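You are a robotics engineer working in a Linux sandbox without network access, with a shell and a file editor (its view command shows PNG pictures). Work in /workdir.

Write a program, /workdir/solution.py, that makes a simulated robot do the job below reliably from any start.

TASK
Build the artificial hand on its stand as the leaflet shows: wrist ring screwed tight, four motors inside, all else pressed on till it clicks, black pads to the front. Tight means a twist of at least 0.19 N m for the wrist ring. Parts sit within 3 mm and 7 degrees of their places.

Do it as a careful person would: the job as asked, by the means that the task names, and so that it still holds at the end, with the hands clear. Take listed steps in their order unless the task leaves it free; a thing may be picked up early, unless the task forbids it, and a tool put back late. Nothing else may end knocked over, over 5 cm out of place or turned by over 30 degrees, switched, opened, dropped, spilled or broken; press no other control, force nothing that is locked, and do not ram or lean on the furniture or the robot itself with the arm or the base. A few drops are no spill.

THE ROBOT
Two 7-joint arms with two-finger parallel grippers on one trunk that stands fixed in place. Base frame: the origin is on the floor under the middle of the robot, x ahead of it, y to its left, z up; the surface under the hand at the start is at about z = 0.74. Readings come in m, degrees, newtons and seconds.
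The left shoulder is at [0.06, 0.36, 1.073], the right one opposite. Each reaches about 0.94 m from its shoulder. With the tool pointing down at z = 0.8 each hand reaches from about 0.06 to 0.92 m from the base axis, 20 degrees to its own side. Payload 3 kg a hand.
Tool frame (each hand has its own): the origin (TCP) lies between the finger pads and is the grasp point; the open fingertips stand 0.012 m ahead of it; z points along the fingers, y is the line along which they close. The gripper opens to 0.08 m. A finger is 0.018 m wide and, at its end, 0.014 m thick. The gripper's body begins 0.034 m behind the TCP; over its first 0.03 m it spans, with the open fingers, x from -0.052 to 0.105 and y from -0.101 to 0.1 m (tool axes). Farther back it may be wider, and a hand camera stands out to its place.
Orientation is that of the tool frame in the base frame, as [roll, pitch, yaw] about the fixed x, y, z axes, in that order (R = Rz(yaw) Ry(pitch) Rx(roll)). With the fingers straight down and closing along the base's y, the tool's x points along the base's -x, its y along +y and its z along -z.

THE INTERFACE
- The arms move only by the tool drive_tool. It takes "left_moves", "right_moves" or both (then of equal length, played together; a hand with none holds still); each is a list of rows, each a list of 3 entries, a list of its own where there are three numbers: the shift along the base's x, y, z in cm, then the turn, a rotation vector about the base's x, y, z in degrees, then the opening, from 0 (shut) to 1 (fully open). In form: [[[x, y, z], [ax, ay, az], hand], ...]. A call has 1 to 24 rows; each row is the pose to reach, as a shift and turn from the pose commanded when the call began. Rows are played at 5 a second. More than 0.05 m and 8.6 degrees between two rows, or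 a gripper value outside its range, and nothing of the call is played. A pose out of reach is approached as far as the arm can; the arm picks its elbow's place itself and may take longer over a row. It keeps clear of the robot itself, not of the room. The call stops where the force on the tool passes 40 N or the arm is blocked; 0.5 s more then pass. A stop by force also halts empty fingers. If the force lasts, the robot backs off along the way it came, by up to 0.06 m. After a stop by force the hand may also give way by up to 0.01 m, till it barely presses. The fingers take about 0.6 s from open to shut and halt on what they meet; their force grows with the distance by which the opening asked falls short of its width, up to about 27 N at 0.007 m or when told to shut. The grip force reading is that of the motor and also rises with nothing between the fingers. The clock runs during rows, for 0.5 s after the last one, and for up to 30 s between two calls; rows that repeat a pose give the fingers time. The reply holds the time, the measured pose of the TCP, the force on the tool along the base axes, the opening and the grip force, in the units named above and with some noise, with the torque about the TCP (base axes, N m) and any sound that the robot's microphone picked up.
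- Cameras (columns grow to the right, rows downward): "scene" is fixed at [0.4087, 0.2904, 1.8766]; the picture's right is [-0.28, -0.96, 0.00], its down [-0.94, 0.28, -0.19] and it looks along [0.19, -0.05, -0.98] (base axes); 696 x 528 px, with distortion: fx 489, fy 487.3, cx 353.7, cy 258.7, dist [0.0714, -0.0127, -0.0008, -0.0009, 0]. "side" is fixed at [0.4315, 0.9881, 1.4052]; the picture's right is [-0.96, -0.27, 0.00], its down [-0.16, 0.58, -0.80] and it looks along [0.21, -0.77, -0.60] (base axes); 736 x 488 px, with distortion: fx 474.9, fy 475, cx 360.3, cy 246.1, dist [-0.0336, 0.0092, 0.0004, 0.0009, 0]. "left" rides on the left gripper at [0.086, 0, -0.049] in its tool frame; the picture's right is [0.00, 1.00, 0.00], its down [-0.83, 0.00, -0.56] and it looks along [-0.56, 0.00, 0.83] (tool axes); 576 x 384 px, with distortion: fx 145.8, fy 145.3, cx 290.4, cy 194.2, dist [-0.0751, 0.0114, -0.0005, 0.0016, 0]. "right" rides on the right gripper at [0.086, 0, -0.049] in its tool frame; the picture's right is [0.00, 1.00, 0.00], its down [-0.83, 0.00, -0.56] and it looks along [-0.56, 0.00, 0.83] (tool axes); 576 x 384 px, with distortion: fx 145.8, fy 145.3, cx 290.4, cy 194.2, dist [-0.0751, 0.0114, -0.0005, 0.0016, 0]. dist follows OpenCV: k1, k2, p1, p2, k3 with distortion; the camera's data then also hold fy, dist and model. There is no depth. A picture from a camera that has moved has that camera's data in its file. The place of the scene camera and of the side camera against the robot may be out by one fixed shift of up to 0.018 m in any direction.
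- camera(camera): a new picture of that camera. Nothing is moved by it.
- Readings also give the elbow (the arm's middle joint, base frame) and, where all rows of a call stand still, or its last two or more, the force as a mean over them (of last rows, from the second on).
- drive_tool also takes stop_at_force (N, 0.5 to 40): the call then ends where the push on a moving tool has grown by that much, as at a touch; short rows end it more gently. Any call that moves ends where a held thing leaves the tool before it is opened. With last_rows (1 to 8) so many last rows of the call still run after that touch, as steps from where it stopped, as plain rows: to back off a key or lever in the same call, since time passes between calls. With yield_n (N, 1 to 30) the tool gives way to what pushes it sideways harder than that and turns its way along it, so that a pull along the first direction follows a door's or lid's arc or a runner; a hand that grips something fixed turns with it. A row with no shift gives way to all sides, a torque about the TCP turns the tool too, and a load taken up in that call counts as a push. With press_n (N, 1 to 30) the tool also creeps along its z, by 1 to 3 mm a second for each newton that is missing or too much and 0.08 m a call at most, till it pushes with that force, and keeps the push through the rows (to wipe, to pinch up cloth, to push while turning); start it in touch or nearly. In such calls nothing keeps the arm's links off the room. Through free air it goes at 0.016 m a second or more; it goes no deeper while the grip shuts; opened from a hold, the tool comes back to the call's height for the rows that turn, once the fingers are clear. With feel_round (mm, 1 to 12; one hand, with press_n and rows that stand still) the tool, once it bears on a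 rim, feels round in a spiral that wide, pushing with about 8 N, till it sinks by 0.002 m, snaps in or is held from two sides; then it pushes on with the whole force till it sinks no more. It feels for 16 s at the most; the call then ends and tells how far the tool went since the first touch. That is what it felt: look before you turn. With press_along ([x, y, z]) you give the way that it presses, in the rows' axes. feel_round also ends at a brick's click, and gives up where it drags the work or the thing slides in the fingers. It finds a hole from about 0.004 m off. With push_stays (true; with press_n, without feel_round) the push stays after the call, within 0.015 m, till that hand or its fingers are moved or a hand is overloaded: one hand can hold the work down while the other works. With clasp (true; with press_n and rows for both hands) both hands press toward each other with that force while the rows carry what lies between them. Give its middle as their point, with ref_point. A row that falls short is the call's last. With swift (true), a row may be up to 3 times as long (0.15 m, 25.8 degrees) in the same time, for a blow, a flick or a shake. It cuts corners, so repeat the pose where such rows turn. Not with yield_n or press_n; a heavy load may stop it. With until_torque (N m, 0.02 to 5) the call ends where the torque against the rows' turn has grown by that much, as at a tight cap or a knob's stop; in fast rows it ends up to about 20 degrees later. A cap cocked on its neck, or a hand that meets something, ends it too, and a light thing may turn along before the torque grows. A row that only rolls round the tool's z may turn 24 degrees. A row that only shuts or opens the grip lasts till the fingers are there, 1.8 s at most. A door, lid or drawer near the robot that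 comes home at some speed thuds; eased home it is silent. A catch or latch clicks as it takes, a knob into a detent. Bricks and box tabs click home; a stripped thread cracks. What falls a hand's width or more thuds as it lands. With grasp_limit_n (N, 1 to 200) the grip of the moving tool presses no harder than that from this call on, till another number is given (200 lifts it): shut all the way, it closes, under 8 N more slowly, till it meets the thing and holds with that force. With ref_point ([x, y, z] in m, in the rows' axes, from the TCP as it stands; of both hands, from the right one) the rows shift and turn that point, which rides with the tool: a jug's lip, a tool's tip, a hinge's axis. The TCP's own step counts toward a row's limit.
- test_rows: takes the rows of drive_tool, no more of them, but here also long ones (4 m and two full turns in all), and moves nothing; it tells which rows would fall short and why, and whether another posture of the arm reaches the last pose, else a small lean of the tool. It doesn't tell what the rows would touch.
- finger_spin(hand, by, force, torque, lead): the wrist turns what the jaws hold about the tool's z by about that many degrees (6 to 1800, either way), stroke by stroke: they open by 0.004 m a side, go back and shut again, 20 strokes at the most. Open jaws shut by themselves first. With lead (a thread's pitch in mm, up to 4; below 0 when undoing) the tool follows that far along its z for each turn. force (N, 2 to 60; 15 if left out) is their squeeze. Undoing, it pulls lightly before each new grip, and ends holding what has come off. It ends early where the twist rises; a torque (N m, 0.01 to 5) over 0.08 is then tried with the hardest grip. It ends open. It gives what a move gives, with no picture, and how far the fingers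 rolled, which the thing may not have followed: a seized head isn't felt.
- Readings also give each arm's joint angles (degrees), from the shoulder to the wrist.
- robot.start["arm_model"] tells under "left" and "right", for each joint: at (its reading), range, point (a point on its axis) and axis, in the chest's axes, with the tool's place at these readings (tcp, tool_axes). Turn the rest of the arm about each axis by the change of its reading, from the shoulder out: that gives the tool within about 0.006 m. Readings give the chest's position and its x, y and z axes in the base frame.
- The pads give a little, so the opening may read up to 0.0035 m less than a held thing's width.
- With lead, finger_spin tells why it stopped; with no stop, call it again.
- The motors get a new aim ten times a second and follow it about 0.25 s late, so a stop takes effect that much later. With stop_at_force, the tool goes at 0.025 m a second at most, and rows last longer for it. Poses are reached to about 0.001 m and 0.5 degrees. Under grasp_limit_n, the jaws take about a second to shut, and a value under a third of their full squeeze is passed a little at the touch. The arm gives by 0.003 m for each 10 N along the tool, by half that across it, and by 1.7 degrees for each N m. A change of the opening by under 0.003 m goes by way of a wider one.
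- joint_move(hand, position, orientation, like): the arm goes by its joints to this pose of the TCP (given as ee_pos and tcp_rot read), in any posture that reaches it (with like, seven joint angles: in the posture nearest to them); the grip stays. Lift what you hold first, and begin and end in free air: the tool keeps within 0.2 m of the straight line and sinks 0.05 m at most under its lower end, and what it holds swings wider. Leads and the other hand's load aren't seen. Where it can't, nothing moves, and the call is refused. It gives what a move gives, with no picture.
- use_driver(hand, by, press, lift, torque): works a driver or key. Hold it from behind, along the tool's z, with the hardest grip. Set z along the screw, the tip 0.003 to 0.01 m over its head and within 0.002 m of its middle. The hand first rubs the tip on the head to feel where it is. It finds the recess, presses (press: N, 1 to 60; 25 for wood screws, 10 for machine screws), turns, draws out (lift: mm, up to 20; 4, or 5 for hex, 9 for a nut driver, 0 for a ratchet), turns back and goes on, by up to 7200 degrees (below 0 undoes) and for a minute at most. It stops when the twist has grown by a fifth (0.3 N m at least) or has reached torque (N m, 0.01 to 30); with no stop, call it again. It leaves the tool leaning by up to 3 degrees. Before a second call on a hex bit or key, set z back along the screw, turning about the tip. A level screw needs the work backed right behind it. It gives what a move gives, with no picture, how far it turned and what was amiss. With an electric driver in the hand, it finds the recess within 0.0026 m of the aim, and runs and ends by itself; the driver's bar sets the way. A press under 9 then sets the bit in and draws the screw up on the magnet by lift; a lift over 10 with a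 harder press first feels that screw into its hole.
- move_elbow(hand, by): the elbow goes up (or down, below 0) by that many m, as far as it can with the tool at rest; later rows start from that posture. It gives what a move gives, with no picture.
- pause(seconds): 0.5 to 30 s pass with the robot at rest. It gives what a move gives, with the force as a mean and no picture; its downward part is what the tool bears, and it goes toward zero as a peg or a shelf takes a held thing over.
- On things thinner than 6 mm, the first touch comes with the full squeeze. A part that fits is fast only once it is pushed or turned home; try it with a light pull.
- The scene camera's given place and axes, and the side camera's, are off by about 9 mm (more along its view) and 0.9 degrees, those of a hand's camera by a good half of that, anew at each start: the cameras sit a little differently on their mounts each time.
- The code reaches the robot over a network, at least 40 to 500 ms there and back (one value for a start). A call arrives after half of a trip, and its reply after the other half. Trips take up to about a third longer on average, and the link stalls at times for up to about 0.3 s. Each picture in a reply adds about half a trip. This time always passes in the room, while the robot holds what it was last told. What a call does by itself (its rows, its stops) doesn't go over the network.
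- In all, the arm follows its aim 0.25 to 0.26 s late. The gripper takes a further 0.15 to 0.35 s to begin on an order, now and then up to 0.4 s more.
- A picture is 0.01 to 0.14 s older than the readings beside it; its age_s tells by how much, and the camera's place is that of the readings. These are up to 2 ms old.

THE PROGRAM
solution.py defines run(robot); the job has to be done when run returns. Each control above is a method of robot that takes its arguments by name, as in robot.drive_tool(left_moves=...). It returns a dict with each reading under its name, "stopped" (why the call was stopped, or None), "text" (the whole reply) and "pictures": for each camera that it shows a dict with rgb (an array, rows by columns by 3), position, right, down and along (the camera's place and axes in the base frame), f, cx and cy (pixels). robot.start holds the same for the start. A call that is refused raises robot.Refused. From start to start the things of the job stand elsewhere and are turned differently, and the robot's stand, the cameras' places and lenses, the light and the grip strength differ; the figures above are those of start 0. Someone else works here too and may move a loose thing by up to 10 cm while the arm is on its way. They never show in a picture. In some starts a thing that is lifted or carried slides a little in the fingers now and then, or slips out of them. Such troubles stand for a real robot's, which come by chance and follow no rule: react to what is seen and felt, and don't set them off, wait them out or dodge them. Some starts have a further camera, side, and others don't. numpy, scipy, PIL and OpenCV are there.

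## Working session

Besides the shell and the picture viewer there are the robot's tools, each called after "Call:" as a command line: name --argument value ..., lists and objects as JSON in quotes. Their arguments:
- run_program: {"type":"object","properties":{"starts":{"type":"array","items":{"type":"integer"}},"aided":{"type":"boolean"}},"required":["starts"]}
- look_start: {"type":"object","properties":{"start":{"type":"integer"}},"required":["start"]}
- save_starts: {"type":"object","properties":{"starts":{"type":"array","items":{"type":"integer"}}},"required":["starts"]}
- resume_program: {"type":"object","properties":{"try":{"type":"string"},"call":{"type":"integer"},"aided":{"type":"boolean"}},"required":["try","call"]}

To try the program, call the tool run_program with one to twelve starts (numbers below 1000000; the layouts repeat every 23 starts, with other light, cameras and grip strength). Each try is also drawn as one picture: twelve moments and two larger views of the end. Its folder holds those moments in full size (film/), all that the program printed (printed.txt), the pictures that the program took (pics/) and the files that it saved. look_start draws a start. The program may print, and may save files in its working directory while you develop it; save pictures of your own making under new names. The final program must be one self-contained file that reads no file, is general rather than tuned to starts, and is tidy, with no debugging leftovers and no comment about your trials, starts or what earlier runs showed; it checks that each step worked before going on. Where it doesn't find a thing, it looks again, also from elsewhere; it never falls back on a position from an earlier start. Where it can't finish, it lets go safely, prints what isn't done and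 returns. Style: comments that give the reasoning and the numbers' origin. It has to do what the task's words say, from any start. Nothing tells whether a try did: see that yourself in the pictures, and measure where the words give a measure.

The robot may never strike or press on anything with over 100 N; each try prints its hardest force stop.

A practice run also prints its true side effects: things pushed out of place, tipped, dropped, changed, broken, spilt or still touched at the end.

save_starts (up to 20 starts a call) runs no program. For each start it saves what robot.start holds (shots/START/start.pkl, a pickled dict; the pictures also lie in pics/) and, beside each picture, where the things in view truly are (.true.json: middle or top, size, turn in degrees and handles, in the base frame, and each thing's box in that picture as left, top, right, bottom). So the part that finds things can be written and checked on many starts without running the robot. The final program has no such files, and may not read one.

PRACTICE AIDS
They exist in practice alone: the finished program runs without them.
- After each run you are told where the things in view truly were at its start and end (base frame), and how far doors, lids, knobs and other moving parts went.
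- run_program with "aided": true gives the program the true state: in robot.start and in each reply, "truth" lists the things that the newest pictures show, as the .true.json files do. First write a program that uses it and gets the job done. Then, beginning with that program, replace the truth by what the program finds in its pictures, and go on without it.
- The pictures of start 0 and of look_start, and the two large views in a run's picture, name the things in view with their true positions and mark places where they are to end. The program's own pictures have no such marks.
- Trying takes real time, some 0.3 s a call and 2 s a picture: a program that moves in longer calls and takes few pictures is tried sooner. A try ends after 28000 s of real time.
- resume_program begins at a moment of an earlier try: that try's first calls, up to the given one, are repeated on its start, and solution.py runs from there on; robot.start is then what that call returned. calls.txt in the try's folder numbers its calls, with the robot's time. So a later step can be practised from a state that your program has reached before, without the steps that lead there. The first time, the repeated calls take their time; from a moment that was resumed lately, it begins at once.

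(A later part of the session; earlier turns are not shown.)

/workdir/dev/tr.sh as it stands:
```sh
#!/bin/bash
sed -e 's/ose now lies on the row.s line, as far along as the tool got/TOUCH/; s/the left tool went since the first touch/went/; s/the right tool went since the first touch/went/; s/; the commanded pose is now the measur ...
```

```bash
cd /workdir/src; cat 50_finding.py
```

```text
# ------------------------------------------------------------------------------------------
# Finding things by their colours
# ------------------------------------------------------------------------------------------

# Mean and spread of (lightness, warmth, greenness), all counted from the table's colour in the same
# camera, which takes out the light and the colour cast. The spreads are two to three standard deviations.
COLOURS = {
    'table': ((0, 0.01, 0), (0.7, 0.11, 0.08)),
    'wood': ((0, 0.87, 0.03), (0.8, 0.22, 0.08)),
    'white': ((0.3, 0.39, -0.02), (0.7, 0.16, 0.1)),
    'steel': ((0.2, 0.4, -0.02), (0.85, 0.17, 0.1)),
    'dark': ((-0.6, 0.26, -0.03), (0.65, 0.12, 0.1)),
    'black': ((-1.25, 0.34, -0.03), (0.85, 0.35, 0.2)),
    'mirror': ((-0.5, 0.3, 0), (0.9, 0.7, 0.2)),
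    'blue': ((-0.5, -1.15, 0.02), (1.2, 0.75, 0.25)),
    'yellow': ((-0.2, 1.45, 0.38), (1.0, 0.75, 0.25)),
    'gold': ((-0.3, 1.6, 0.33), (1.0, 0.85, 0.25)),
    'orange': ((-0.2, 1.6, -0.02), (1.0, 0.6, 0.15)),
    'any': ((0, 0, 0), (99, 99, 99))}
SIGHT = 0.36  # beyond this a finger link is under 8 pixels wide

ORIGIN = np.array([0.2, -0.8])  # the maps cover what the arms can reach, and a margin
EXTENT = np.array([1.0, 1.8])
CELL = 2 * MM
FLAT = np.full(np.rint(EXTENT / CELL).astype(int), TABLE, np.float32)  # heights of a bare table


def colour_features(rgb):
    red, green, blue = np.moveaxis(np.log(rgb.astype(np.float32) + 8), -1, 0)
    return np.stack([(red + green + blue) / 3, red - blue, green - (red + blue) / 2], -1)


def grid(cell, height):
    x, y = (np.arange(cell / 2, size, cell) + start for start, size in zip(ORIGIN, EXTENT))
    return np.stack(np.meshgrid(x, y, [height], indexing='ij'), -1)[:, :, 0]


def look_up(chart, points):
    """The values of a map under points; beyond the map, those of its border."""
    scale = np.float32(chart.shape[0] / EXTENT[0])
    i, j = (np.clip(((points[..., k] - np.float32(ORIGIN[k])) * scale).astype(np.int32), 0, chart.shape[k] - 1) for k in (0, 1))
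    return chart[i, j]


def room_around(mask):
    """For each cell of a map, the distance to the nearest one outside the mask."""
    return cv2.distanceTransform(mask.astype(np.uint8), cv2.DIST_L2, 5) * (EXTENT[0] / mask.shape[0])


def learn_table_colour(camera, views):
    """The bare table fills most of what lies right under the camera over the work area."""
    cells = grid(5 * CELL, TABLE).reshape(-1, 3)
    cells = cells[(cells[:, 0] > 0.55) & (cells[:, 0] < 0.88)]
    colours = []
    for view in views:
        index, span, seen = view.locate(cells)
        colours.append(colour_features(view.rgb.reshape(-1, 3)[index[seen & (span < 0.28)]]))
    colours = np.vstack(colours)
    camera.table_colour = np.median(colours[colours[:, 1] < np.percentile(colours[:, 1], 70)], 0)


class Evidence:
    """One picture sorted by colour, with how well each pixel is accounted for so far (0 to 1)."""

    def __init__(self, view):
        self.view = view
        features = colour_features(cv2.GaussianBlur(view.rgb.astype(np.float32), (3, 3), 0.6))
        features = (features - view.camera.table_colour).reshape(-1, 3).T.astype(np.float32)
        self.fits = np.empty((len(COLOURS), features.shape[1]), np.float16)
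        for k, (mean, spread) in enumerate(COLOURS.values()):
            self.fits[k] = np.exp(-0.5 * sum(((f - m) / s) ** 2 for f, m, s in zip(features, mean, spread)) ** 2)
        mirror = list(COLOURS).index('mirror')  # a motor's can also takes on the colours around it
        self.fits[mirror] = np.maximum(self.fits[mirror], np.maximum(self.fit('table'), self.fit('wood')))
        self.depth = view.camera.hand_depth(view.width).ravel().copy()
        self.background = self.known = None

    def fit(self, material):
        return self.fits[list(COLOURS).index(material)]

    def set_background(self, beyond):
        """Table and racks account for their own colours; what lies beyond the table top may have any."""
        pose = self.view.pose.astype(np.float32)
        rays = self.view.camera.rays.reshape(-1, 3) @ pose[:3, :3].T
        ground = pose[:3, 3] + rays * ((TABLE - pose[2, 3]) / np.minimum(rays[:, 2:], -1e-3))
        self.background = np.maximum(np.maximum(self.fit('table'), self.fit('wood')),
                                     np.where(look_up(beyond, ground), 0.8, 0.35)).astype(np.float32)
        self.known = self.background.copy()

    def account_for(self, thing):
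        camera = inverse(thing.pose) @ self.view.pose
        middle = carry(inverse(camera), thing.shape.middle[None])[0]
        rays, span = self.view.camera.rays.reshape(-1, 3), np.linalg.norm(middle)
        cone = np.sqrt(1 - (thing.shape.radius / span) ** 2) if span > thing.shape.radius else -1
        near = np.flatnonzero(rays @ unit(middle).astype(np.float32) > cone)
        if len(near):
            piece, depth = thing.shape.cast(camera[:3, 3], rays[near] @ camera[:3, :3].T)
            front = depth < self.depth[near]
            near, colour = near[front], colour_numbers(thing.shape.materials[:-1])[piece[front]]
            self.depth[near] = depth[front]
            self.known[near] = np.maximum(self.fits[colour, near], self.background[near])

    def gain(self, kind, poses, thinning=1, afresh=False):
        """For each pose of a part: the pixels that it accounts for better than before, and all that it covers."""
        points, normals, materials = (column[::thinning] for column in kind.skin)
        poses, eye = poses.astype(np.float32), self.view.pose[:3, 3].astype(np.float32)
        points = carry(poses, points.astype(np.float32))
        index, span, seen = self.view.locate(points, self.depth)
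        facing = ((eye - points) * (normals.astype(np.float32) @ np.swapaxes(poses[:, :3, :3], 1, 2))).sum(-1)
        counted = (materials != 'any') & ~(afresh & (materials == 'black'))  # a glossy pad can pass for bare table
        area = seen * counted * np.maximum(facing, 0) / (span * (span ** 2 + 0.1 ** 2))
        area *= thinning * (kind.spacing * self.view.camera.matrix[0, 0]) ** 2
        better = self.fits[colour_numbers(materials), index] - (self.background if afresh else self.known)[index]
        return np.array([(area * better).sum(1), area @ np.where(materials == 'mirror', 0.2, 1)])


def colour_numbers(materials):
    return np.array([list(COLOURS).index(material) for material in materials])


def chart_bare_table(evidence):
    """Maps of the cells in which some picture shows the bare table, and of those that any picture shows."""
    cells = grid(CELL, TABLE)
    bare, shown = np.zeros((2,) + cells.shape[:2])
    for item in evidence:
        window = np.ix_(*(np.abs(line - at) < SIGHT for line, at in zip((cells[:, 0, 0], cells[0, :, 1]), item.view.pose[:2, 3])))
        index, span, seen = item.view.locate(cells[window], item.depth)
        weight = (seen & (span < 1.3 * SIGHT)) / span ** 2
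        bare[window] += weight * (item.fit('table')[index] > 0.5)
        shown[window] += weight
    return bare > 0.2 * shown + 1e-6, shown > 0


def nearest(evidence, point, count):
    """The pictures that show a point from nearest by."""
    ranked = []
    for k, item in enumerate(evidence):
        _, span, seen = item.view.locate(point + 12 * MM * np.r_[np.eye(3), -np.eye(3)])
        if seen.sum() >= 2 and span.mean() < SIGHT + 0.06:
            ranked.append((span.mean() / np.sqrt(seen.mean()), k))
    return [evidence[k] for _, k in sorted(ranked)[:count]]


def likely_spots(evidence, kind, area, count, heights=(8, 18, 30, 42)):
    """Where the pictures agree that something of a part's colour is, of which nothing is known yet."""
    cell, charts = 2 * CELL, []
    inside = look_up(area, grid(cell, TABLE))
    for height in heights:
        points = grid(cell, TABLE + height * MM)[inside]
        total, weights = np.zeros((2, len(points)))
        for item in evidence:
            near = np.flatnonzero(np.abs(points[:, 1] - item.view.pose[1, 3]) < SIGHT)
            index, span, seen = item.view.locate(points[near], item.depth)
            weight = (seen & (span < SIGHT + 0.06)) / (span ** 2 + 0.1 ** 2)
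            fit = item.fit(kind.colour)[index]
            if 'black' in kind.shape.materials:
                fit = np.maximum(fit, 0.6 * item.fit('black')[index])
            total[near] += weight * (fit - item.known[index])
            weights[near] += weight
        chart = np.zeros(inside.shape)
        chart[inside] = np.maximum(total / (weights + 20), 0)  # 20 is the weight of one picture from 0.2 m
        charts.append(ndimage.gaussian_filter(chart, kind.shape.radius / 6 / cell))
    best, spots = np.max(charts, 0), grid(cell, TABLE)
    spots[..., 2] += np.take(heights, np.argmax(charts, 0)) * MM
    peaks = (best == ndimage.maximum_filter(best, 2 * int(kind.shape.radius / 2 / cell) + 1)) & (best > 0.04)
    return spots[peaks][np.argsort(-best[peaks])[:count]]


SUPPORTS = (0, 11 * MM)  # the table; a rack or the stand's plate


def resting_near(evidence, kind, spot, thorough):
    """Tries a part near a spot in all its resting poses and headings, from coarse to fine steps.

    Gives the best pose, and the best in another way of resting if that comes close. Colours alone may
    mislead, as in a shadow; a thorough search also gives other headings and more of the runners-up.
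    """
    def poses_of(trials):
        x, y, heading, support, rest = trials.T
        return frame(place=np.c_[x, y, TABLE + support]) @ about('z', heading) @ kind.rests[rest.astype(int)]

    def ranked(trials, thinning):
        poses = poses_of(trials)
        gains = sum(item.gain(kind, poses, thinning)[0] for item in evidence)
        return trials[np.argsort(-gains)], -np.sort(-gains)

    def refined(trials):
        for level, kept in ((2, 5), (4, 2), (8, 1)):
            around = np.array(list(itertools.product(*[(-1, 0, 1)] * 3, [0], [0]))) * [step, step, turn, 0, 0] / level
            trials, gains = ranked((trials[:kept, None] + around).reshape(-1, 5), 2 if level == 2 else 1)
        return gains[0], poses_of(trials[:1])[0]

    step, turn = kind.shape.radius / 4, 30
    steps = step * np.array([(i, j) for i in range(-2, 3) for j in range(-2, 3) if i * i + j * j <= 5])
    rests = range(len(kind.rests) - (kind.name == 'wrist ring'))  # no picture tells whether it is upside down
    trials = np.array([(*(spot[:2] + aside), heading, support, rest) for aside in steps for heading in range(0, 360, turn)
                       for support in SUPPORTS for rest in rests])
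    trials, gains = ranked(ranked(trials, 8)[0][:300], 2)
    if gains[0] <= 0:
        return []
    labels, tried, kept, share = np.c_[trials[:, 2] // 90 * thorough, trials[:, 3:]], *((14, 10, 0.6) if thorough else (3, 2, 0.85))
    ways = list(dict.fromkeys(map(tuple, labels)))
    ways = ways[:tried] + [way for way in ways[tried:] if way[2] == 0 and not thorough]  # standing upright is always tried
    results = sorted((refined(trials[(labels == way).all(1)]) for way in ways), key=lambda result: -result[0])
    return [pose for gain, pose in results[:kept] if gain > share * results[0][0]]


def leaning_near(evidence, kind, spot):
    """The same for a part that has fallen and may lie at any slant: of many random poses, the best are improved in ever smaller steps.

    The first round finds the part's middle, which leaves the second one more trials for its slant.
    """
    def rated(turns, middles, thinning):
        poses = frame(turns, middles) @ shift(*-kind.shape.middle)
        poses[..., 2, 3] = np.maximum(poses[..., 2, 3], TABLE - (poses[..., 2, :3] @ kind.shape.corners.T).min(-1))
        return poses, sum(item.gain(kind, poses.reshape(-1, 4, 4), thinning)[0] for item in evidence).reshape(poses.shape[:-2])

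    random, radius, results = np.random.default_rng(0), kind.shape.radius, []
    for spread in (radius / 3, radius / 10):
        poses, gains = rated(Rotation.random(6000, random_state=random).as_matrix(), random.normal(spot, spread, (6000, 3)), 8)
        poses = poses[np.argsort(-gains)]
        for size, kept in zip(np.geomspace(0.25, 0.03, 9), (60, 40, 25, 15, 10, 8, 6, 5, 5)):
            turns, shifts = random.normal(0, size, (2, kept, 40, 3)) * (np.arange(40) > 0)[:, None]
            poses, gains = rated(rotation(turns) @ poses[:kept, None, :3, :3],
                                 carry(poses[:kept], kind.shape.middle[None]) + shifts * radius / 2, 4 if kept > 10 else 1)
            poses = poses[np.arange(kept), gains.argmax(1)][np.argsort(-gains.max(1))]
        if gains.max() <= 0:
            break
        spot, results = Thing(kind, poses[0]).middle, results + list(poses)
    return results


def lay_flat(kind, pose):
    """The pose tipped onto the nearest face on which the part can rest, and by how many degrees."""
    downs = (kind.twins[:, None, :3, :3] @ -kind.rests[None, :, 2, :3, None]).reshape(-1, 3) @ pose[:3, :3].T
    down = downs[downs[:, 2].argmin()]
    angle = np.arccos(np.clip(-down[2], -1, 1))
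    middle = carry(pose, kind.shape.middle[None])[0]
    return moved_about(pose, middle, np.r_[0, 0, 0, angle * unit(np.cross(down, [0, 0, -1]))]), np.degrees(angle)


def settle(thing, others):
    """Fits a thing to its pictures. Unless it clearly leans, it rests on a face, which pins its tilt and height.

    Returns the share of its outline that the pictures bear out, less a fifth if it leans.
    """
    free, free_support = fit_outline(thing.shape, thing.pose, thing.views, others, spread=(6, 6, 3, 4, 4, 15))
    thing.pose, lean = lay_flat(thing.kind, free)
    on_table = thing.foot < TABLE + 1.1 * MM
    thing.pose = raised(thing.pose, (TABLE - thing.foot) * on_table)
    thing.pose, support = fit_outline(thing.shape, thing.pose, thing.views, others, reaches=(2, 1.5),
                                      spread=(3, 3, 0 if on_table else 3, 0, 0, 10))
    if lean > 4 and support < 0.8 * free_support:
        thing.pose, support = free, 0.8 * free_support
    return support


def refit(item, kind, poses, others, **options):
    """Fits a part to one picture from several first guesses, of which the first is the likeliest.

    Edges and colours count alike. Returns the best pose, and the share of its outline that is borne out.
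    """
    poses, supports = map(np.array, zip(*(fit_outline(kind.shape, pose, [item.view], others, **options) for pose in poses)))
    gains, areas = item.gain(kind, poses)
    best = (supports + gains / (areas.max() + 20) + 0.08 * (np.arange(len(poses)) == 0)).argmax()
    return poses[best], supports[best]


SURE = 0.23  # the merit of a guess that needs no second look


class Guess(Thing):
    """A thing as some pictures suggest it."""

    def __init__(self, kind, pose, evidence, others):
        super().__init__(kind, pose, [item.view for item in evidence])
        self.evidence, self.challenged = evidence, False
        self.support = settle(self, others)

    def merit(self):
        """Joins what speaks for it: the edges along its outline, and the pixels that it accounts for.

        Real parts come to 0.2 and more. A white part on the steel plate has only its edges.
        """
        gain, area = np.array([item.gain(self.kind, self.pose[None])[:, 0] for item in self.evidence]).T
        if self.support < 0.27 or (gain / (area + 40)).min() < -0.3:
            return 0
        return self.support * (gain.sum() / (area.sum() + 20) + 0.3) * (1 if self.upright else 0.93)


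def look_alikes(thing, kind):
    """The poses in which a part of some kind could be mistaken for a thing: turned by quarters or end for end."""
    if kind.holds and kind.twins is not ANY_TURN and abs(kind.shape.radius / thing.shape.radius - 1) < 0.3:
        for flip, turn in itertools.product((0, 180), range(0, 360, 90)):
            pose = thing.pose @ shift(*thing.shape.middle) @ about('x', flip) @ about('z', turn) @ shift(*-kind.shape.middle)
            pose, lean = lay_flat(kind, pose)
            if lean < 20 and (kind is not thing.kind or flip or turn):
                yield raised(pose, thing.foot - Thing(kind, pose).foot)


def places_to_try(evidence, kind, known, area, count, fallen):
    """Rounds of spots, each with the search that is to be made there; the quickest and likeliest first."""
    quick, thorough = (functools.partial(resting_near, thorough=flag) for flag in (False, True))
    yield [(spot, quick) for spot in likely_spots(evidence, kind, area, count)]
    spots = likely_spots(evidence, kind, area, count)
    yield [(spot, thorough if rank < 2 else quick) for rank, spot in enumerate(spots)] + [(spot, leaning_near) for spot in spots[:2 * fallen]]
    for stand in (thing for thing in known if thing.kind.name == 'stand'):
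        if fallen:  # on top of the hand, which grows to 240 mm
            over = np.linalg.norm(grid(CELL, TABLE) - stand.pose[:3, 3], axis=-1) < 0.08
            yield [(spot, leaning_near) for spot in likely_spots(evidence, kind, over, 2, range(54, 240, 8))]
        if kind.colour == 'white':  # on the stand's plate, colour may tell too little
            yield [(spot, quick) for spot in (stand.pose @ about('z', np.arange(0, 360, 30)) @ offset(40, 0, 25))[:, :3, 3]]


def find_things(evidence, wanted, known, area, fallen):
    """Finds up to `wanted[kind]` more things of each of some kinds that have the same colour, and may have `fallen`.

    Each spot is tried as every kind. The best guess is taken once it has stood up to its rivals,
    and then hides what lies behind it from the other guesses.
    """
    found, kinds = [], list(wanted)

    def lacking(kind):
        return wanted[kind] - sum(thing.kind is kind for thing in found)

    for places in places_to_try(evidence, kinds[0], known, area, sum(wanted.values()) + 3, fallen):
        guesses = [Guess(kind, pose, near, known + found) for spot, search in places if (near := nearest(evidence, spot, 7))
                   for kind in filter(lacking, kinds) for pose in search(near, kind, spot)]
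        while True:
            guesses = [guess for guess in guesses if guess.merit() > 0.12 and possible(guess, known + found)]
            best = max((guess for guess in guesses if lacking(guess.kind)), key=Guess.merit, default=None)
            if best is None:
                break
            if not best.challenged:
                poses = [(kind, pose) for kind in kinds for pose in look_alikes(best, kind)]
                poses += [(best.kind, pose) for pose in leaning_near(best.evidence, best.kind, best.middle)] if fallen else []
                rivals = [Guess(kind, pose, best.evidence, known + found) for kind, pose in poses]
                for guess in rivals + [best]:
                    guess.challenged = True
                guesses += rivals
                continue
            guesses.remove(best)
            merit = best.merit()
            if merit > 0.19:
                unlike = [(guess.merit(), guess.kind) for guess in guesses if overlap(guess, best) and (
                    guess.kind is not best.kind or angle_between(guess.pose, best.pose @ best.kind.twins).min() > 20)]
                # If it looks more like a kind of which all are known, one of those may be the mistake.
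                for thing in known + found:
                    thing.doubtful |= any(kind is thing.kind is not best.kind and other > 1.1 * merit for other, kind in unlike)
                found.append(Thing(best.kind, best.pose, best.views))
                found[-1].doubtful = merit < max([SURE] + [1.15 * other for other, _ in unlike])
                for item in evidence:
                    item.account_for(best)
        if not any(map(lacking, kinds)):
            break
    return found


def intrusion(a, b):
    """How deep one thing reaches into another; below 0 if they are apart."""
    return b.shape.depth_inside(carry(inverse(b.pose) @ a.pose, np.vstack([a.kind.skin[0], a.shape.middle]))).max()


def overlap(a, b):
    return intrusion(a, b) > 3 * MM


def displaces(a, b):
    """Whether a is a large part that has fallen where b stood, and must have pushed it away."""
    return b.loose and a.kind.name in ('palm', 'knuckle bar') and a.shape.radius > 1.4 * b.shape.radius and overlap(a, b)


def possible(guess, things):
    """Whether a part can be there: it runs through nothing, and higher than a rack it must rest on something.

    The palm's shape has no holes, so a motor that isn't lying flat may reach into it.
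    """
    def gives_way(thing):
        return displaces(guess, thing) or (guess.kind.name, thing.kind.name) == ('motor', 'palm') and abs(guess.pose[2, 2]) > 0.4

    return (all(gives_way(thing) for thing in things if overlap(guess, thing))
            and (guess.foot < TABLE + 0.025 or any(intrusion(guess, thing) > -4 * MM for thing in things)))
```

Call:
run_program --starts '[74,77,78,79,80,81]' --aided true

```text
start 74: the program ran to its end; ended at 1099 s after 477 calls; force stops 1, the hardest at 40 N; side effects: none; picture: runs/042_start74/film.png
truly, at the start (base frame, m): finger motor middle [0.881, 0.604, 0.757], turned -156.0 degrees; finger motor middle [0.76, 0.523, 0.759], turned -90.0 degrees; finger motor middle [0.76, 0.477, 0.759], turned -90.0 degrees; finger motor middle [0.76, 0.431, 0.759], turned -90.0 degrees; wrist ring middle [0.761, 0.275, 0.75], turned -120.0 degrees; hand palm middle [0.73, 0.059, 0.777], turned -104.0 degrees; knuckle bar middle [0.841, 0.066, 0.758], turned 111.0 degrees; finger link middle [0.813, 0.479, 0.765], turned 172.0 degrees; fingertip middle [0.586, 0.144, 0.762], turned -164.0 degrees; finger link middle [0.55, 0.409, 0.765], turned -94.0 degrees; fingertip middle [0.772, -0.041, 0.762], turned -54.0 degrees; finger link middle [0.707, 0.53, 0.765], turned 69.0 degrees; fingertip middle [0.546, -0.182, 0.762], turned 113.0 degrees; finger link middle [0.714, 0.361, 0.765], turned -45.0 degrees; fingertip middle [0.739, -0.238, 0.762], turned -134.0 degrees; thumb link middle [0.894, 0.527, 0.762], turned 29.0 degrees
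truly, at the end (base frame, m): finger motor middle [0.76, 0.191, 0.866], turned 117.0 degrees; finger motor middle [0.76, 0.128, 0.866], turned -118.0 degrees; finger motor middle [0.76, 0.17, 0.866], turned 160.0 degrees; finger motor middle [0.76, 0.15, 0.866], turned -128.0 degrees; wrist ring middle [0.76, 0.16, 0.786], turned -122.0 degrees; hand palm middle [0.768, 0.148, 0.834], turned -90.0 degrees; knuckle bar middle [0.759, 0.16, 0.89], turned -90.0 degrees; finger link middle [0.759, 0.191, 0.916], turned -90.0 degrees; fingertip middle [0.757, 0.128, 0.958], turned -89.0 degrees; finger link middle [0.759, 0.128, 0.92], turned -90.0 degrees; fingertip middle [0.757, 0.149, 0.961], turned -90.0 degrees; finger link middle [0.759, 0.17, 0.92], turned -90.0 degrees; fingertip middle [0.757, 0.17, 0.958], turned -90.0 degrees; finger link middle [0.759, 0.149, 0.923], turned -90.0 degrees; fingertip middle [0.757, 0.191, 0.954], turned -90.0 degrees; thumb link middle [0.756, 0.096, 0.851], turned -90.0 degrees
motor: the motor slipped out
thumb link: stopped in row 2 (left hand): the force on the tool changed by as much as was asked; the commanded pose now lies on the row's line, as far along as the tool got
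thumb tip: the thumb tip slipped out
Every part is fitted.
real s 1209 cpu 149 robot s 1099.2 calls 477 MB 709

start 77: the program ran to its end; ended at 1182 s after 480 calls; force stops 0; side effects: none; picture: runs/042_start77/film.png
truly, at the start (base frame, m): finger motor middle [0.721, 0.512, 0.759], turned -92.0 degrees; finger motor middle [0.719, 0.466, 0.759], turned -92.0 degrees; finger motor middle [0.717, 0.42, 0.759], turned -92.0 degrees; finger motor middle [0.715, 0.374, 0.759], turned -92.0 degrees; wrist ring middle [0.635, 0.278, 0.75], turned -96.0 degrees; hand palm middle [0.85, 0.407, 0.777], turned -103.0 degrees; knuckle bar middle [0.765, 0.038, 0.758], turned -132.0 degrees; finger link middle [0.72, 0.637, 0.765], turned 124.0 degrees; fingertip middle [0.814, -0.149, 0.762], turned -2.0 degrees; finger link middle [0.71, 0.689, 0.765], turned 11.0 degrees; fingertip middle [0.762, -0.054, 0.762], turned 96.0 degrees; finger link middle [0.705, 0.279, 0.765], turned 53.0 degrees; fingertip middle [0.54, 0.2, 0.762], turned -15.0 degrees; finger link middle [0.603, 0.2, 0.765], turned 168.0 degrees; fingertip middle [0.804, -0.231, 0.762], turned 14.0 degrees; thumb link middle [0.811, 0.175, 0.774], turned 19.0 degrees
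truly, at the end (base frame, m): finger motor middle [0.76, 0.15, 0.866], turned -132.0 degrees; finger motor middle [0.76, 0.192, 0.866], turned -136.0 degrees; finger motor middle [0.76, 0.128, 0.866], turned -114.0 degrees; finger motor middle [0.76, 0.171, 0.866], turned -113.0 degrees; wrist ring middle [0.76, 0.16, 0.786], turned -126.0 degrees; hand palm middle [0.768, 0.147, 0.834], turned -90.0 degrees; knuckle bar middle [0.759, 0.16, 0.89], turned -89.0 degrees; finger link middle [0.759, 0.191, 0.916], turned -89.0 degrees; fingertip middle [0.757, 0.191, 0.954], turned -90.0 degrees; finger link middle [0.759, 0.149, 0.923], turned -90.0 degrees; fingertip middle [0.757, 0.15, 0.961], turned -90.0 degrees; finger link middle [0.759, 0.17, 0.92], turned -90.0 degrees; fingertip middle [0.757, 0.128, 0.958], turned -90.0 degrees; finger link middle [0.759, 0.128, 0.92], turned -90.0 degrees; fingertip middle [0.757, 0.17, 0.958], turned -90.0 degrees; thumb link middle [0.756, 0.096, 0.851], turned -89.0 degrees
knuckle bar: the knuckle bar slipped out
finger link: the finger link slipped out
Every part is fitted.
real s 1201 cpu 141 robot s 1181.3 calls 480 MB 597

start 78: the program ran to its end; ended at 817 s after 422 calls; force stops 0; side effects: none; picture: runs/042_start78/film.png
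truly, at the start (base frame, m): finger motor middle [0.744, 0.588, 0.759], turned -88.0 degrees; finger motor middle [0.746, 0.542, 0.759], turned -88.0 degrees; finger motor middle [0.747, 0.496, 0.759], turned -88.0 degrees; finger motor middle [0.66, 0.259, 0.757], turned 25.0 degrees; wrist ring middle [0.805, 0.288, 0.75], turned -11.0 degrees; hand palm middle [0.865, 0.484, 0.777], turned -48.0 degrees; knuckle bar middle [0.668, 0.039, 0.758], turned -151.0 degrees; finger link middle [0.685, 0.527, 0.749], turned 143.0 degrees; fingertip middle [0.654, 0.208, 0.762], turned 114.0 degrees; finger link middle [0.553, 0.465, 0.765], turned -155.0 degrees; fingertip middle [0.586, 0.224, 0.762], turned 27.0 degrees; finger link middle [0.645, 0.697, 0.765], turned 13.0 degrees; fingertip middle [0.723, -0.113, 0.762], turned 163.0 degrees; finger link middle [0.663, 0.154, 0.765], turned -42.0 degrees; fingertip middle [0.748, 0.015, 0.762], turned 163.0 degrees; thumb link middle [0.707, 0.692, 0.762], turned 15.0 degrees
truly, at the end (base frame, m): finger motor middle [0.76, 0.17, 0.866], turned -132.0 degrees; finger motor middle [0.76, 0.149, 0.866], turned -165.0 degrees; finger motor middle [0.76, 0.129, 0.866], turned -116.0 degrees; finger motor middle [0.76, 0.191, 0.866], turned 8.0 degrees; wrist ring middle [0.76, 0.16, 0.786], turned -21.0 degrees; hand palm middle [0.768, 0.148, 0.834], turned -90.0 degrees; knuckle bar middle [0.759, 0.16, 0.89], turned -90.0 degrees; finger link middle [0.759, 0.192, 0.916], turned -90.0 degrees; fingertip middle [0.757, 0.128, 0.958], turned -90.0 degrees; finger link middle [0.759, 0.128, 0.92], turned -90.0 degrees; fingertip middle [0.757, 0.15, 0.961], turned -90.0 degrees; finger link middle [0.759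, 0.149, 0.923], turned -89.0 degrees; fingertip middle [0.757, 0.171, 0.958], turned -91.0 degrees; finger link middle [0.759, 0.17, 0.92], turned -90.0 degrees; fingertip middle [0.757, 0.191, 0.954], turned -90.0 degrees; thumb link middle [0.756, 0.096, 0.851], turned -90.0 degrees
motor: the motor did not go home
finger link: stopped in row 6 (left hand): the force on the tool changed by as much as was asked; the commanded pose now lies on the row's line, as far along as the tool got
Every part is fitted.
real s 870 cpu 116 robot s 816.5 calls 422 MB 429

start 79: the program ran to its end; ended at 917 s after 418 calls; force stops 0; side effects: none; picture: runs/042_start79/film.png
truly, at the start (base frame, m): finger motor middle [0.811, 0.477, 0.759], turned -72.0 degrees; finger motor middle [0.826, 0.433, 0.759], turned -72.0 degrees; finger motor middle [0.84, 0.389, 0.759], turned -72.0 degrees; finger motor middle [0.695, 0.255, 0.757], turned 105.0 degrees; wrist ring middle [0.569, 0.16, 0.75], turned -88.0 degrees; hand palm middle [0.701, 0.005, 0.777], turned -28.0 degrees; knuckle bar middle [0.753, 0.219, 0.758], turned 94.0 degrees; finger link middle [0.555, 0.446, 0.765], turned 138.0 degrees; fingertip middle [0.56, 0.003, 0.762], turned 90.0 degrees; finger link middle [0.559, 0.321, 0.765], turned -148.0 degrees; fingertip middle [0.785, -0.178, 0.762], turned 60.0 degrees; finger link middle [0.725, 0.11, 0.777], turned 35.0 degrees; fingertip middle [0.636, 0.129, 0.762], turned -163.0 degrees; finger link middle [0.667, 0.186, 0.765], turned -17.0 degrees; fingertip middle [0.744, -0.076, 0.762], turned -68.0 degrees; thumb link middle [0.568, 0.511, 0.762], turned 22.0 degrees
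truly, at the end (base frame, m): finger motor middle [0.761, 0.079, 0.866], turned -98.0 degrees; finger motor middle [0.76, 0.1, 0.866], turned -105.0 degrees; finger motor middle [0.76, 0.142, 0.866], turned -105.0 degrees; finger motor middle [0.76, 0.12, 0.866], turned 93.0 degrees; wrist ring middle [0.76, 0.11, 0.786], turned -93.0 degrees; hand palm middle [0.768, 0.098, 0.834], turned -90.0 degrees; knuckle bar middle [0.759, 0.11, 0.89], turned -90.0 degrees; finger link middle [0.759, 0.141, 0.916], turned -90.0 degrees; fingertip middle [0.757, 0.078, 0.958], turned -90.0 degrees; finger link middle [0.759, 0.078, 0.92], turned -90.0 degrees; fingertip middle [0.757, 0.141, 0.954], turned -90.0 degrees; finger link middle [0.759, 0.099, 0.923], turned -90.0 degrees; fingertip middle [0.757, 0.099, 0.961], turned -90.0 degrees; finger link middle [0.759, 0.12, 0.92], turned -90.0 degrees; fingertip middle [0.757, 0.121, 0.958], turned -90.0 degrees; thumb link middle [0.756, 0.046, 0.851], turned -90.0 degrees
Every part is fitted.
real s 986 cpu 130 robot s 916.5 calls 418 MB 783

start 80: the program ran to its end; ended at 857 s after 407 calls; force stops 0; side effects: none; picture: runs/042_start80/film.png
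truly, at the start (base frame, m): finger motor middle [0.683, 0.581, 0.757], turned -70.0 degrees; finger motor middle [0.855, 0.54, 0.759], turned -82.0 degrees; finger motor middle [0.861, 0.495, 0.759], turned -82.0 degrees; finger motor middle [0.772, 0.338, 0.757], turned 65.0 degrees; wrist ring middle [0.69, 0.269, 0.75], turned 20.0 degrees; hand palm middle [0.855, 0.296, 0.777], turned 7.0 degrees; knuckle bar middle [0.797, -0.097, 0.758], turned -71.0 degrees; finger link middle [0.772, 0.55, 0.765], turned -10.0 degrees; fingertip middle [0.806, 0.07, 0.762], turned -86.0 degrees; finger link middle [0.609, 0.294, 0.765], turned -106.0 degrees; fingertip middle [0.63, 0.144, 0.762], turned -160.0 degrees; finger link middle [0.834, 0.601, 0.777], turned -118.0 degrees; fingertip middle [0.78, -0.214, 0.762], turned 36.0 degrees; finger link middle [0.552, 0.043, 0.765], turned -154.0 degrees; fingertip middle [0.55, -0.177, 0.762], turned -130.0 degrees; thumb link middle [0.555, 0.477, 0.762], turned -172.0 degrees
truly, at the end (base frame, m): finger motor middle [0.76, 0.129, 0.866], turned -104.0 degrees; finger motor middle [0.759, 0.191, 0.866], turned 89.0 degrees; finger motor middle [0.76, 0.171, 0.866], turned -172.0 degrees; finger motor middle [0.76, 0.15, 0.866], turned 42.0 degrees; wrist ring middle [0.76, 0.16, 0.786], turned 5.0 degrees; hand palm middle [0.768, 0.148, 0.834], turned -90.0 degrees; knuckle bar middle [0.759, 0.16, 0.89], turned -89.0 degrees; finger link middle [0.759, 0.15, 0.923], turned -90.0 degrees; fingertip middle [0.757, 0.149, 0.961], turned -89.0 degrees; finger link middle [0.759, 0.17, 0.92], turned -90.0 degrees; fingertip middle [0.757, 0.171, 0.958], turned -90.0 degrees; finger link middle [0.759, 0.191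, 0.916], turned -90.0 degrees; fingertip middle [0.756, 0.192, 0.954], turned -90.0 degrees; finger link middle [0.76, 0.128, 0.92], turned -89.0 degrees; fingertip middle [0.757, 0.129, 0.958], turned -90.0 degrees; thumb link middle [0.756, 0.096, 0.851], turned -90.0 degrees
motor: the motor slipped out
Every part is fitted.
real s 905 cpu 121 robot s 857.4 calls 407 MB 433

start 81: the program ran to its end; ended at 801 s after 377 calls; force stops 0; side effects: none; picture: runs/042_start81/film.png
truly, at the start (base frame, m): finger motor middle [0.789, 0.611, 0.759], turned -87.0 degrees; finger motor middle [0.791, 0.565, 0.759], turned -87.0 degrees; finger motor middle [0.793, 0.519, 0.759], turned -87.0 degrees; finger motor middle [0.868, 0.355, 0.757], turned -44.0 degrees; wrist ring middle [0.714, 0.23, 0.75], turned -26.0 degrees; hand palm middle [0.85, 0.276, 0.777], turned 159.0 degrees; knuckle bar middle [0.757, -0.165, 0.758], turned -117.0 degrees; finger link middle [0.563, 0.28, 0.765], turned 41.0 degrees; fingertip middle [0.668, 0.118, 0.762], turned 21.0 degrees; finger link middle [0.553, 0.46, 0.765], turned -171.0 degrees; fingertip middle [0.574, 0.053, 0.762], turned 134.0 degrees; finger link middle [0.727, 0.293, 0.765], turned 116.0 degrees; fingertip middle [0.82, -0.326, 0.762], turned 119.0 degrees; finger link middle [0.566, 0.655, 0.765], turned -63.0 degrees; fingertip middle [0.618, 0.063, 0.762], turned 29.0 degrees; thumb link middle [0.616, 0.201, 0.762], turned 144.0 degrees
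truly, at the end (base frame, m): finger motor middle [0.76, 0.149, 0.866], turned -144.0 degrees; finger motor middle [0.76, 0.17, 0.866], turned -139.0 degrees; finger motor middle [0.76, 0.128, 0.866], turned -112.0 degrees; finger motor middle [0.76, 0.191, 0.866], turned -105.0 degrees; wrist ring middle [0.76, 0.16, 0.786], turned -24.0 degrees; hand palm middle [0.768, 0.147, 0.834], turned -90.0 degrees; knuckle bar middle [0.759, 0.16, 0.89], turned -90.0 degrees; finger link middle [0.759, 0.149, 0.923], turned -90.0 degrees; fingertip middle [0.757, 0.171, 0.958], turned -90.0 degrees; finger link middle [0.759, 0.17, 0.92], turned -90.0 degrees; fingertip middle [0.757, 0.129, 0.958], turned -90.0 degrees; finger link middle [0.759, 0.192, 0.916], turned -90.0 degrees; fingertip middle [0.757, 0.192, 0.954], turned -90.0 degrees; finger link middle [0.759, 0.128, 0.92], turned -90.0 degrees; fingertip middle [0.757, 0.149, 0.961], turned -90.0 degrees; thumb link middle [0.756, 0.096, 0.851], turned -90.0 degrees
Every part is fitted.
real s 831 cpu 112 robot s 800.9 calls 377 MB 475
```

```bash
cd /workdir/dev; ./tr.sh 042_start74 | cut -c1-190 | grep -n -B12 -A14 -E "slipped out|!! travel stopped|passed 40|force on the tool pass" | grep -v -E "held moved|picked|let go|confirm moved" | head -110
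```

```text
67- 151 424.6 {'sf': 3} pos [759.6 149.8 910.7] F [-0.9, 0.1, -0.2] w 11.0 
68- 152 426.0 {'sf': 3} pos [759.9 149.4 906.3] F [0.4, -0.6, -0.8] w 11.0 TOUCH 
69- 152 426.0 touch - home [-0.2 0. 21.7] home [760.1 149.4 884.6]
70- 153 440.4 {'press_n': 5, 'feel_round': 4} pos [760.7 148.9 884.6] F [-0.9, -0.2, 0.8] [0.02, -1.32, 3.41] w 11.0 d from two sides [('went', [0.0001, -0.0001, 0.0])]
71- 154 442.0 {'press_n': 4} pos [760.8 148.9 884.5] F [-1.2, 0.4, 3.6] [-1.38, 0.08, 3.2] w 11.0 
73- 156 445.2 MOVE l motor [0.76 0.477 0.76 ] z0 pick -30/0 o12 put -75/0 o12 tcp[-0. -0. 36.] w12 c2.6 -> [0.76 0.171 0.849]
75- 160 453.1 {'sf': 4} pos [760.3 477.3 778.6] F [0.1, 1.3, -0.1] w 24.0 
76: 162 455.9 !! pick the motor slipped out
77- 170 474.6 search found [('motor', [0.763, 0.481, 0.761], '?')] missing
78- 177 496.4 search found [('motor', [0.763, 0.481, 0.761], '')] missing
79- 177 496.4 MOVE l motor [0.763 0.481 0.761] z26 pick 44/6 o13 put -75/20 o12 tcp[-0. -3. 38.] w12 c2.9 -> [0.76 0.171 0.849]
81- 181 507.2 {'sf': 4} pos [767.5 485.7 781.5] F [0.5, -0.5, 0.4] w 25.0 
85- 188 519.0 {'sf': 3} pos [758.4 174.1 913.9] F [-0.3, -0.4, 0.2] w 10.9 
86- 189 521.3 {'sf': 3} pos [759.4 173.7 892.7] F [0.1, -1.0, -0.5] w 10.9 TOUCH 
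87- 189 521.3 touch - home [ 0.3 -0.3 5.2] home [759.1 174. 887.5]
88- 190 527.8 {'press_n': 5, 'feel_round': 4} pos [758.6 172.3 887.8] F [0.6, 0.2, -0.2] [-0.49, -1.44, 4.24] w 10.9 d from two sides [('went', [-0.0009, -0.0015, -0.0032])]
89- 191 529.5 {'press_n': 4} pos [758.7 172.3 887.7] F [-1.2, 0.4, 4.3] [-0.28, 0.18, 3.09] w 10.9 
--
121- 235 623.2 {'sf': 3} pos [789.6 160.9 899.3] F [0.4, 0.6, -0.3] w 32.3 
122- 236 624.7 {'sf': 3} pos [789.1 160.7 894.2] F [-0.1, -0.2, -0.5] w 32.3 TOUCH 
123- 236 624.7 touch - home [-0.4 0.2 17. ] home [789.5 160.5 877.2]
124- 237 629.9 {'press_n': 5, 'feel_round': 4} pos [788.9 160.2 876.2] F [0.9, 0.3, 0.1] [-1.06, 0.01, 2.4] w 32.3 d from two sides snap [('went', [-0.0004, -0.0005, -0.0181])]
126- 239 632.8 MOVE l thumb link [0.893 0.528 0.762] z0 pick -150/20 o24 put 90/20 o18 tcp[ 9. -0. 47.] w9 c10.6 -> [0.757 0.102 0.829]
128- 244 641.7 {'sf': 4} pos [895.9 528.5 787.8] F [0.6, -0.7, 0.1] w 32.2 
129- 245 643.1 {} pos [896.7 528.8 790.1] F [-0.7, 0.1, 0.6] [-0.77, 0.58, 1.56] w 8.3 after the stop) 
132- 250 656.0 {'sf': 4} pos [757.5 88. 936. ] F [1.1, -1.5, 0.6] w 8.3 TOUCH 
133: 250 656.0 !! travel stopped in row 2 (left hand): the force on the tool changed by as much as was asked; the commanded pTOUCH
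134- 250 656.0 !! lower_onto stopped in row 2 (left hand): the force on the tool changed by as much as was asked; the commanded pTOUCH
135- 250 656.0 !! press_on stopped in row 2 (left hand): the force on the tool changed by as much as was asked; the commanded pTOUCH
137- 255 671.0 {'sf': 2} pos [632.7 71.5 788.6] F [0.2, -1.0, 0.4] w 8.3 TOUCH 
139- 258 674.9 MOVE l thumb link [0.63 0.07 0.762] z0 pick 15/5 o12 put -90/5 o12 tcp[10. -1. 39.] w22 c2.3 -> [0.757 0.102 0.829]
142- 261 682.5 MOVE l thumb link [0.617 0.067 0.762] z0 pick 15/5 o12 put -90/5 o12 tcp[10. -1. 39.] w22 c2.3 -> [0.757 0.102 0.829]
144- 265 689.5 {'sf': 4} pos [622.4 69.2 779.2] F [0.0, 0.4, -0.7] w 33.0 
147- 270 700.6 {'sf': 4} pos [756.1 90.8 890.1] F [-0.3, -0.5, 0.0] w 21.7 
--
149- 272 702.8 {'sf': 3} pos [755.9 91.8 881.1] F [-0.8, -0.6, -1.2] w 21.7 
150- 273 704.1 {'sf': 3} pos [755.7 91.5 878.4] F [-0.6, -0.4, 0.7] w 21.7 TOUCH 
151- 273 704.1 touch - home [-0.7 0.2 10. ] home [756.4 91.3 868.4]
152- 274 707.5 {'press_n': 5, 'feel_round': 4} pos [756.5 90.8 869.1] F [0.6, -0.1, -0.4] [-0.64, -0.08, 2.31] w 21.7 d from two sides snap [('went', [0.0005, -0.0005, -0.0092])]
154- 276 710.4 MOVE r thumb tip [ 0.608 -0.346 0.758] z0 pick -52/11 o17 put 90/11 o17 tcp[ 1. -3. 27.] w22 c2.6 -> [0.757 0.09 0.862]
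155- 277 715.0 parked left [ 14. 49. 12. 70. -15. 66. -61.] [ -8. 12. -8. 102. -4. 85. -15.]
157- 281 722.6 {'sf': 4} pos [ 607.7 -345.7 766.9] F [-0.1, -0.6, 0.4] w 39.1 
160- 286 730.5 {} pos [696. -84.9 804.3] F [0.1, -0.2, -0.6] w 0.0 ng left the tool 
161: 286 730.5 !! travel the thumb tip slipped out
162: 286 730.5 !! lower_onto the thumb tip slipped out
163: 286 730.5 !! press_on the thumb tip slipped out
164- 292 746.0 . joint {'hand': 'right'} pos [ 579.9 -519.6 1059.9] F [0.9, 0.6, -0.8] w 79.9 
165- 292 746.0 parked right [ -33. 49. 53. 106. -50. 52. -116.] [-16. 12. 1. 103. -5. 85. -14.]
166- 297 759.0 parked right [ 20. 30. -4. 114. 3. 36. 54.] [ -5. 12. -12. 102. -3. 85. -16.]
167- 300 765.9 search found [('thumb tip', [0.713, -0.048, 0.75], '')] missing
168- 300 765.9 STAGE l thumb tip [ 0.713 -0.048 0.75 ] z90 pick -92/30 o12 put -132/60 o17 tcp[13. -3. 28.] w22 c12.1 -> [0.632 0.048 0.74 ]
171- 302 774.6 STAGE l thumb tip [ 0.713 -0.053 0.75 ] z90 pick -87/30 o12 put -132/60 o17 tcp[13. -3. 28.] w22 c12.1 -> [0.632 0.048 0.74 ]
173- 306 783.0 {'sf': 4} pos [713. -42.5 762.2] F [0.4, -0.8, 0.0] w 34.4 
177- 313 794.5 {'sf': 2} pos [620.1 43.1 766.3] F [-0.2, 0.1, 0.8] w 22.6 TOUCH 
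```

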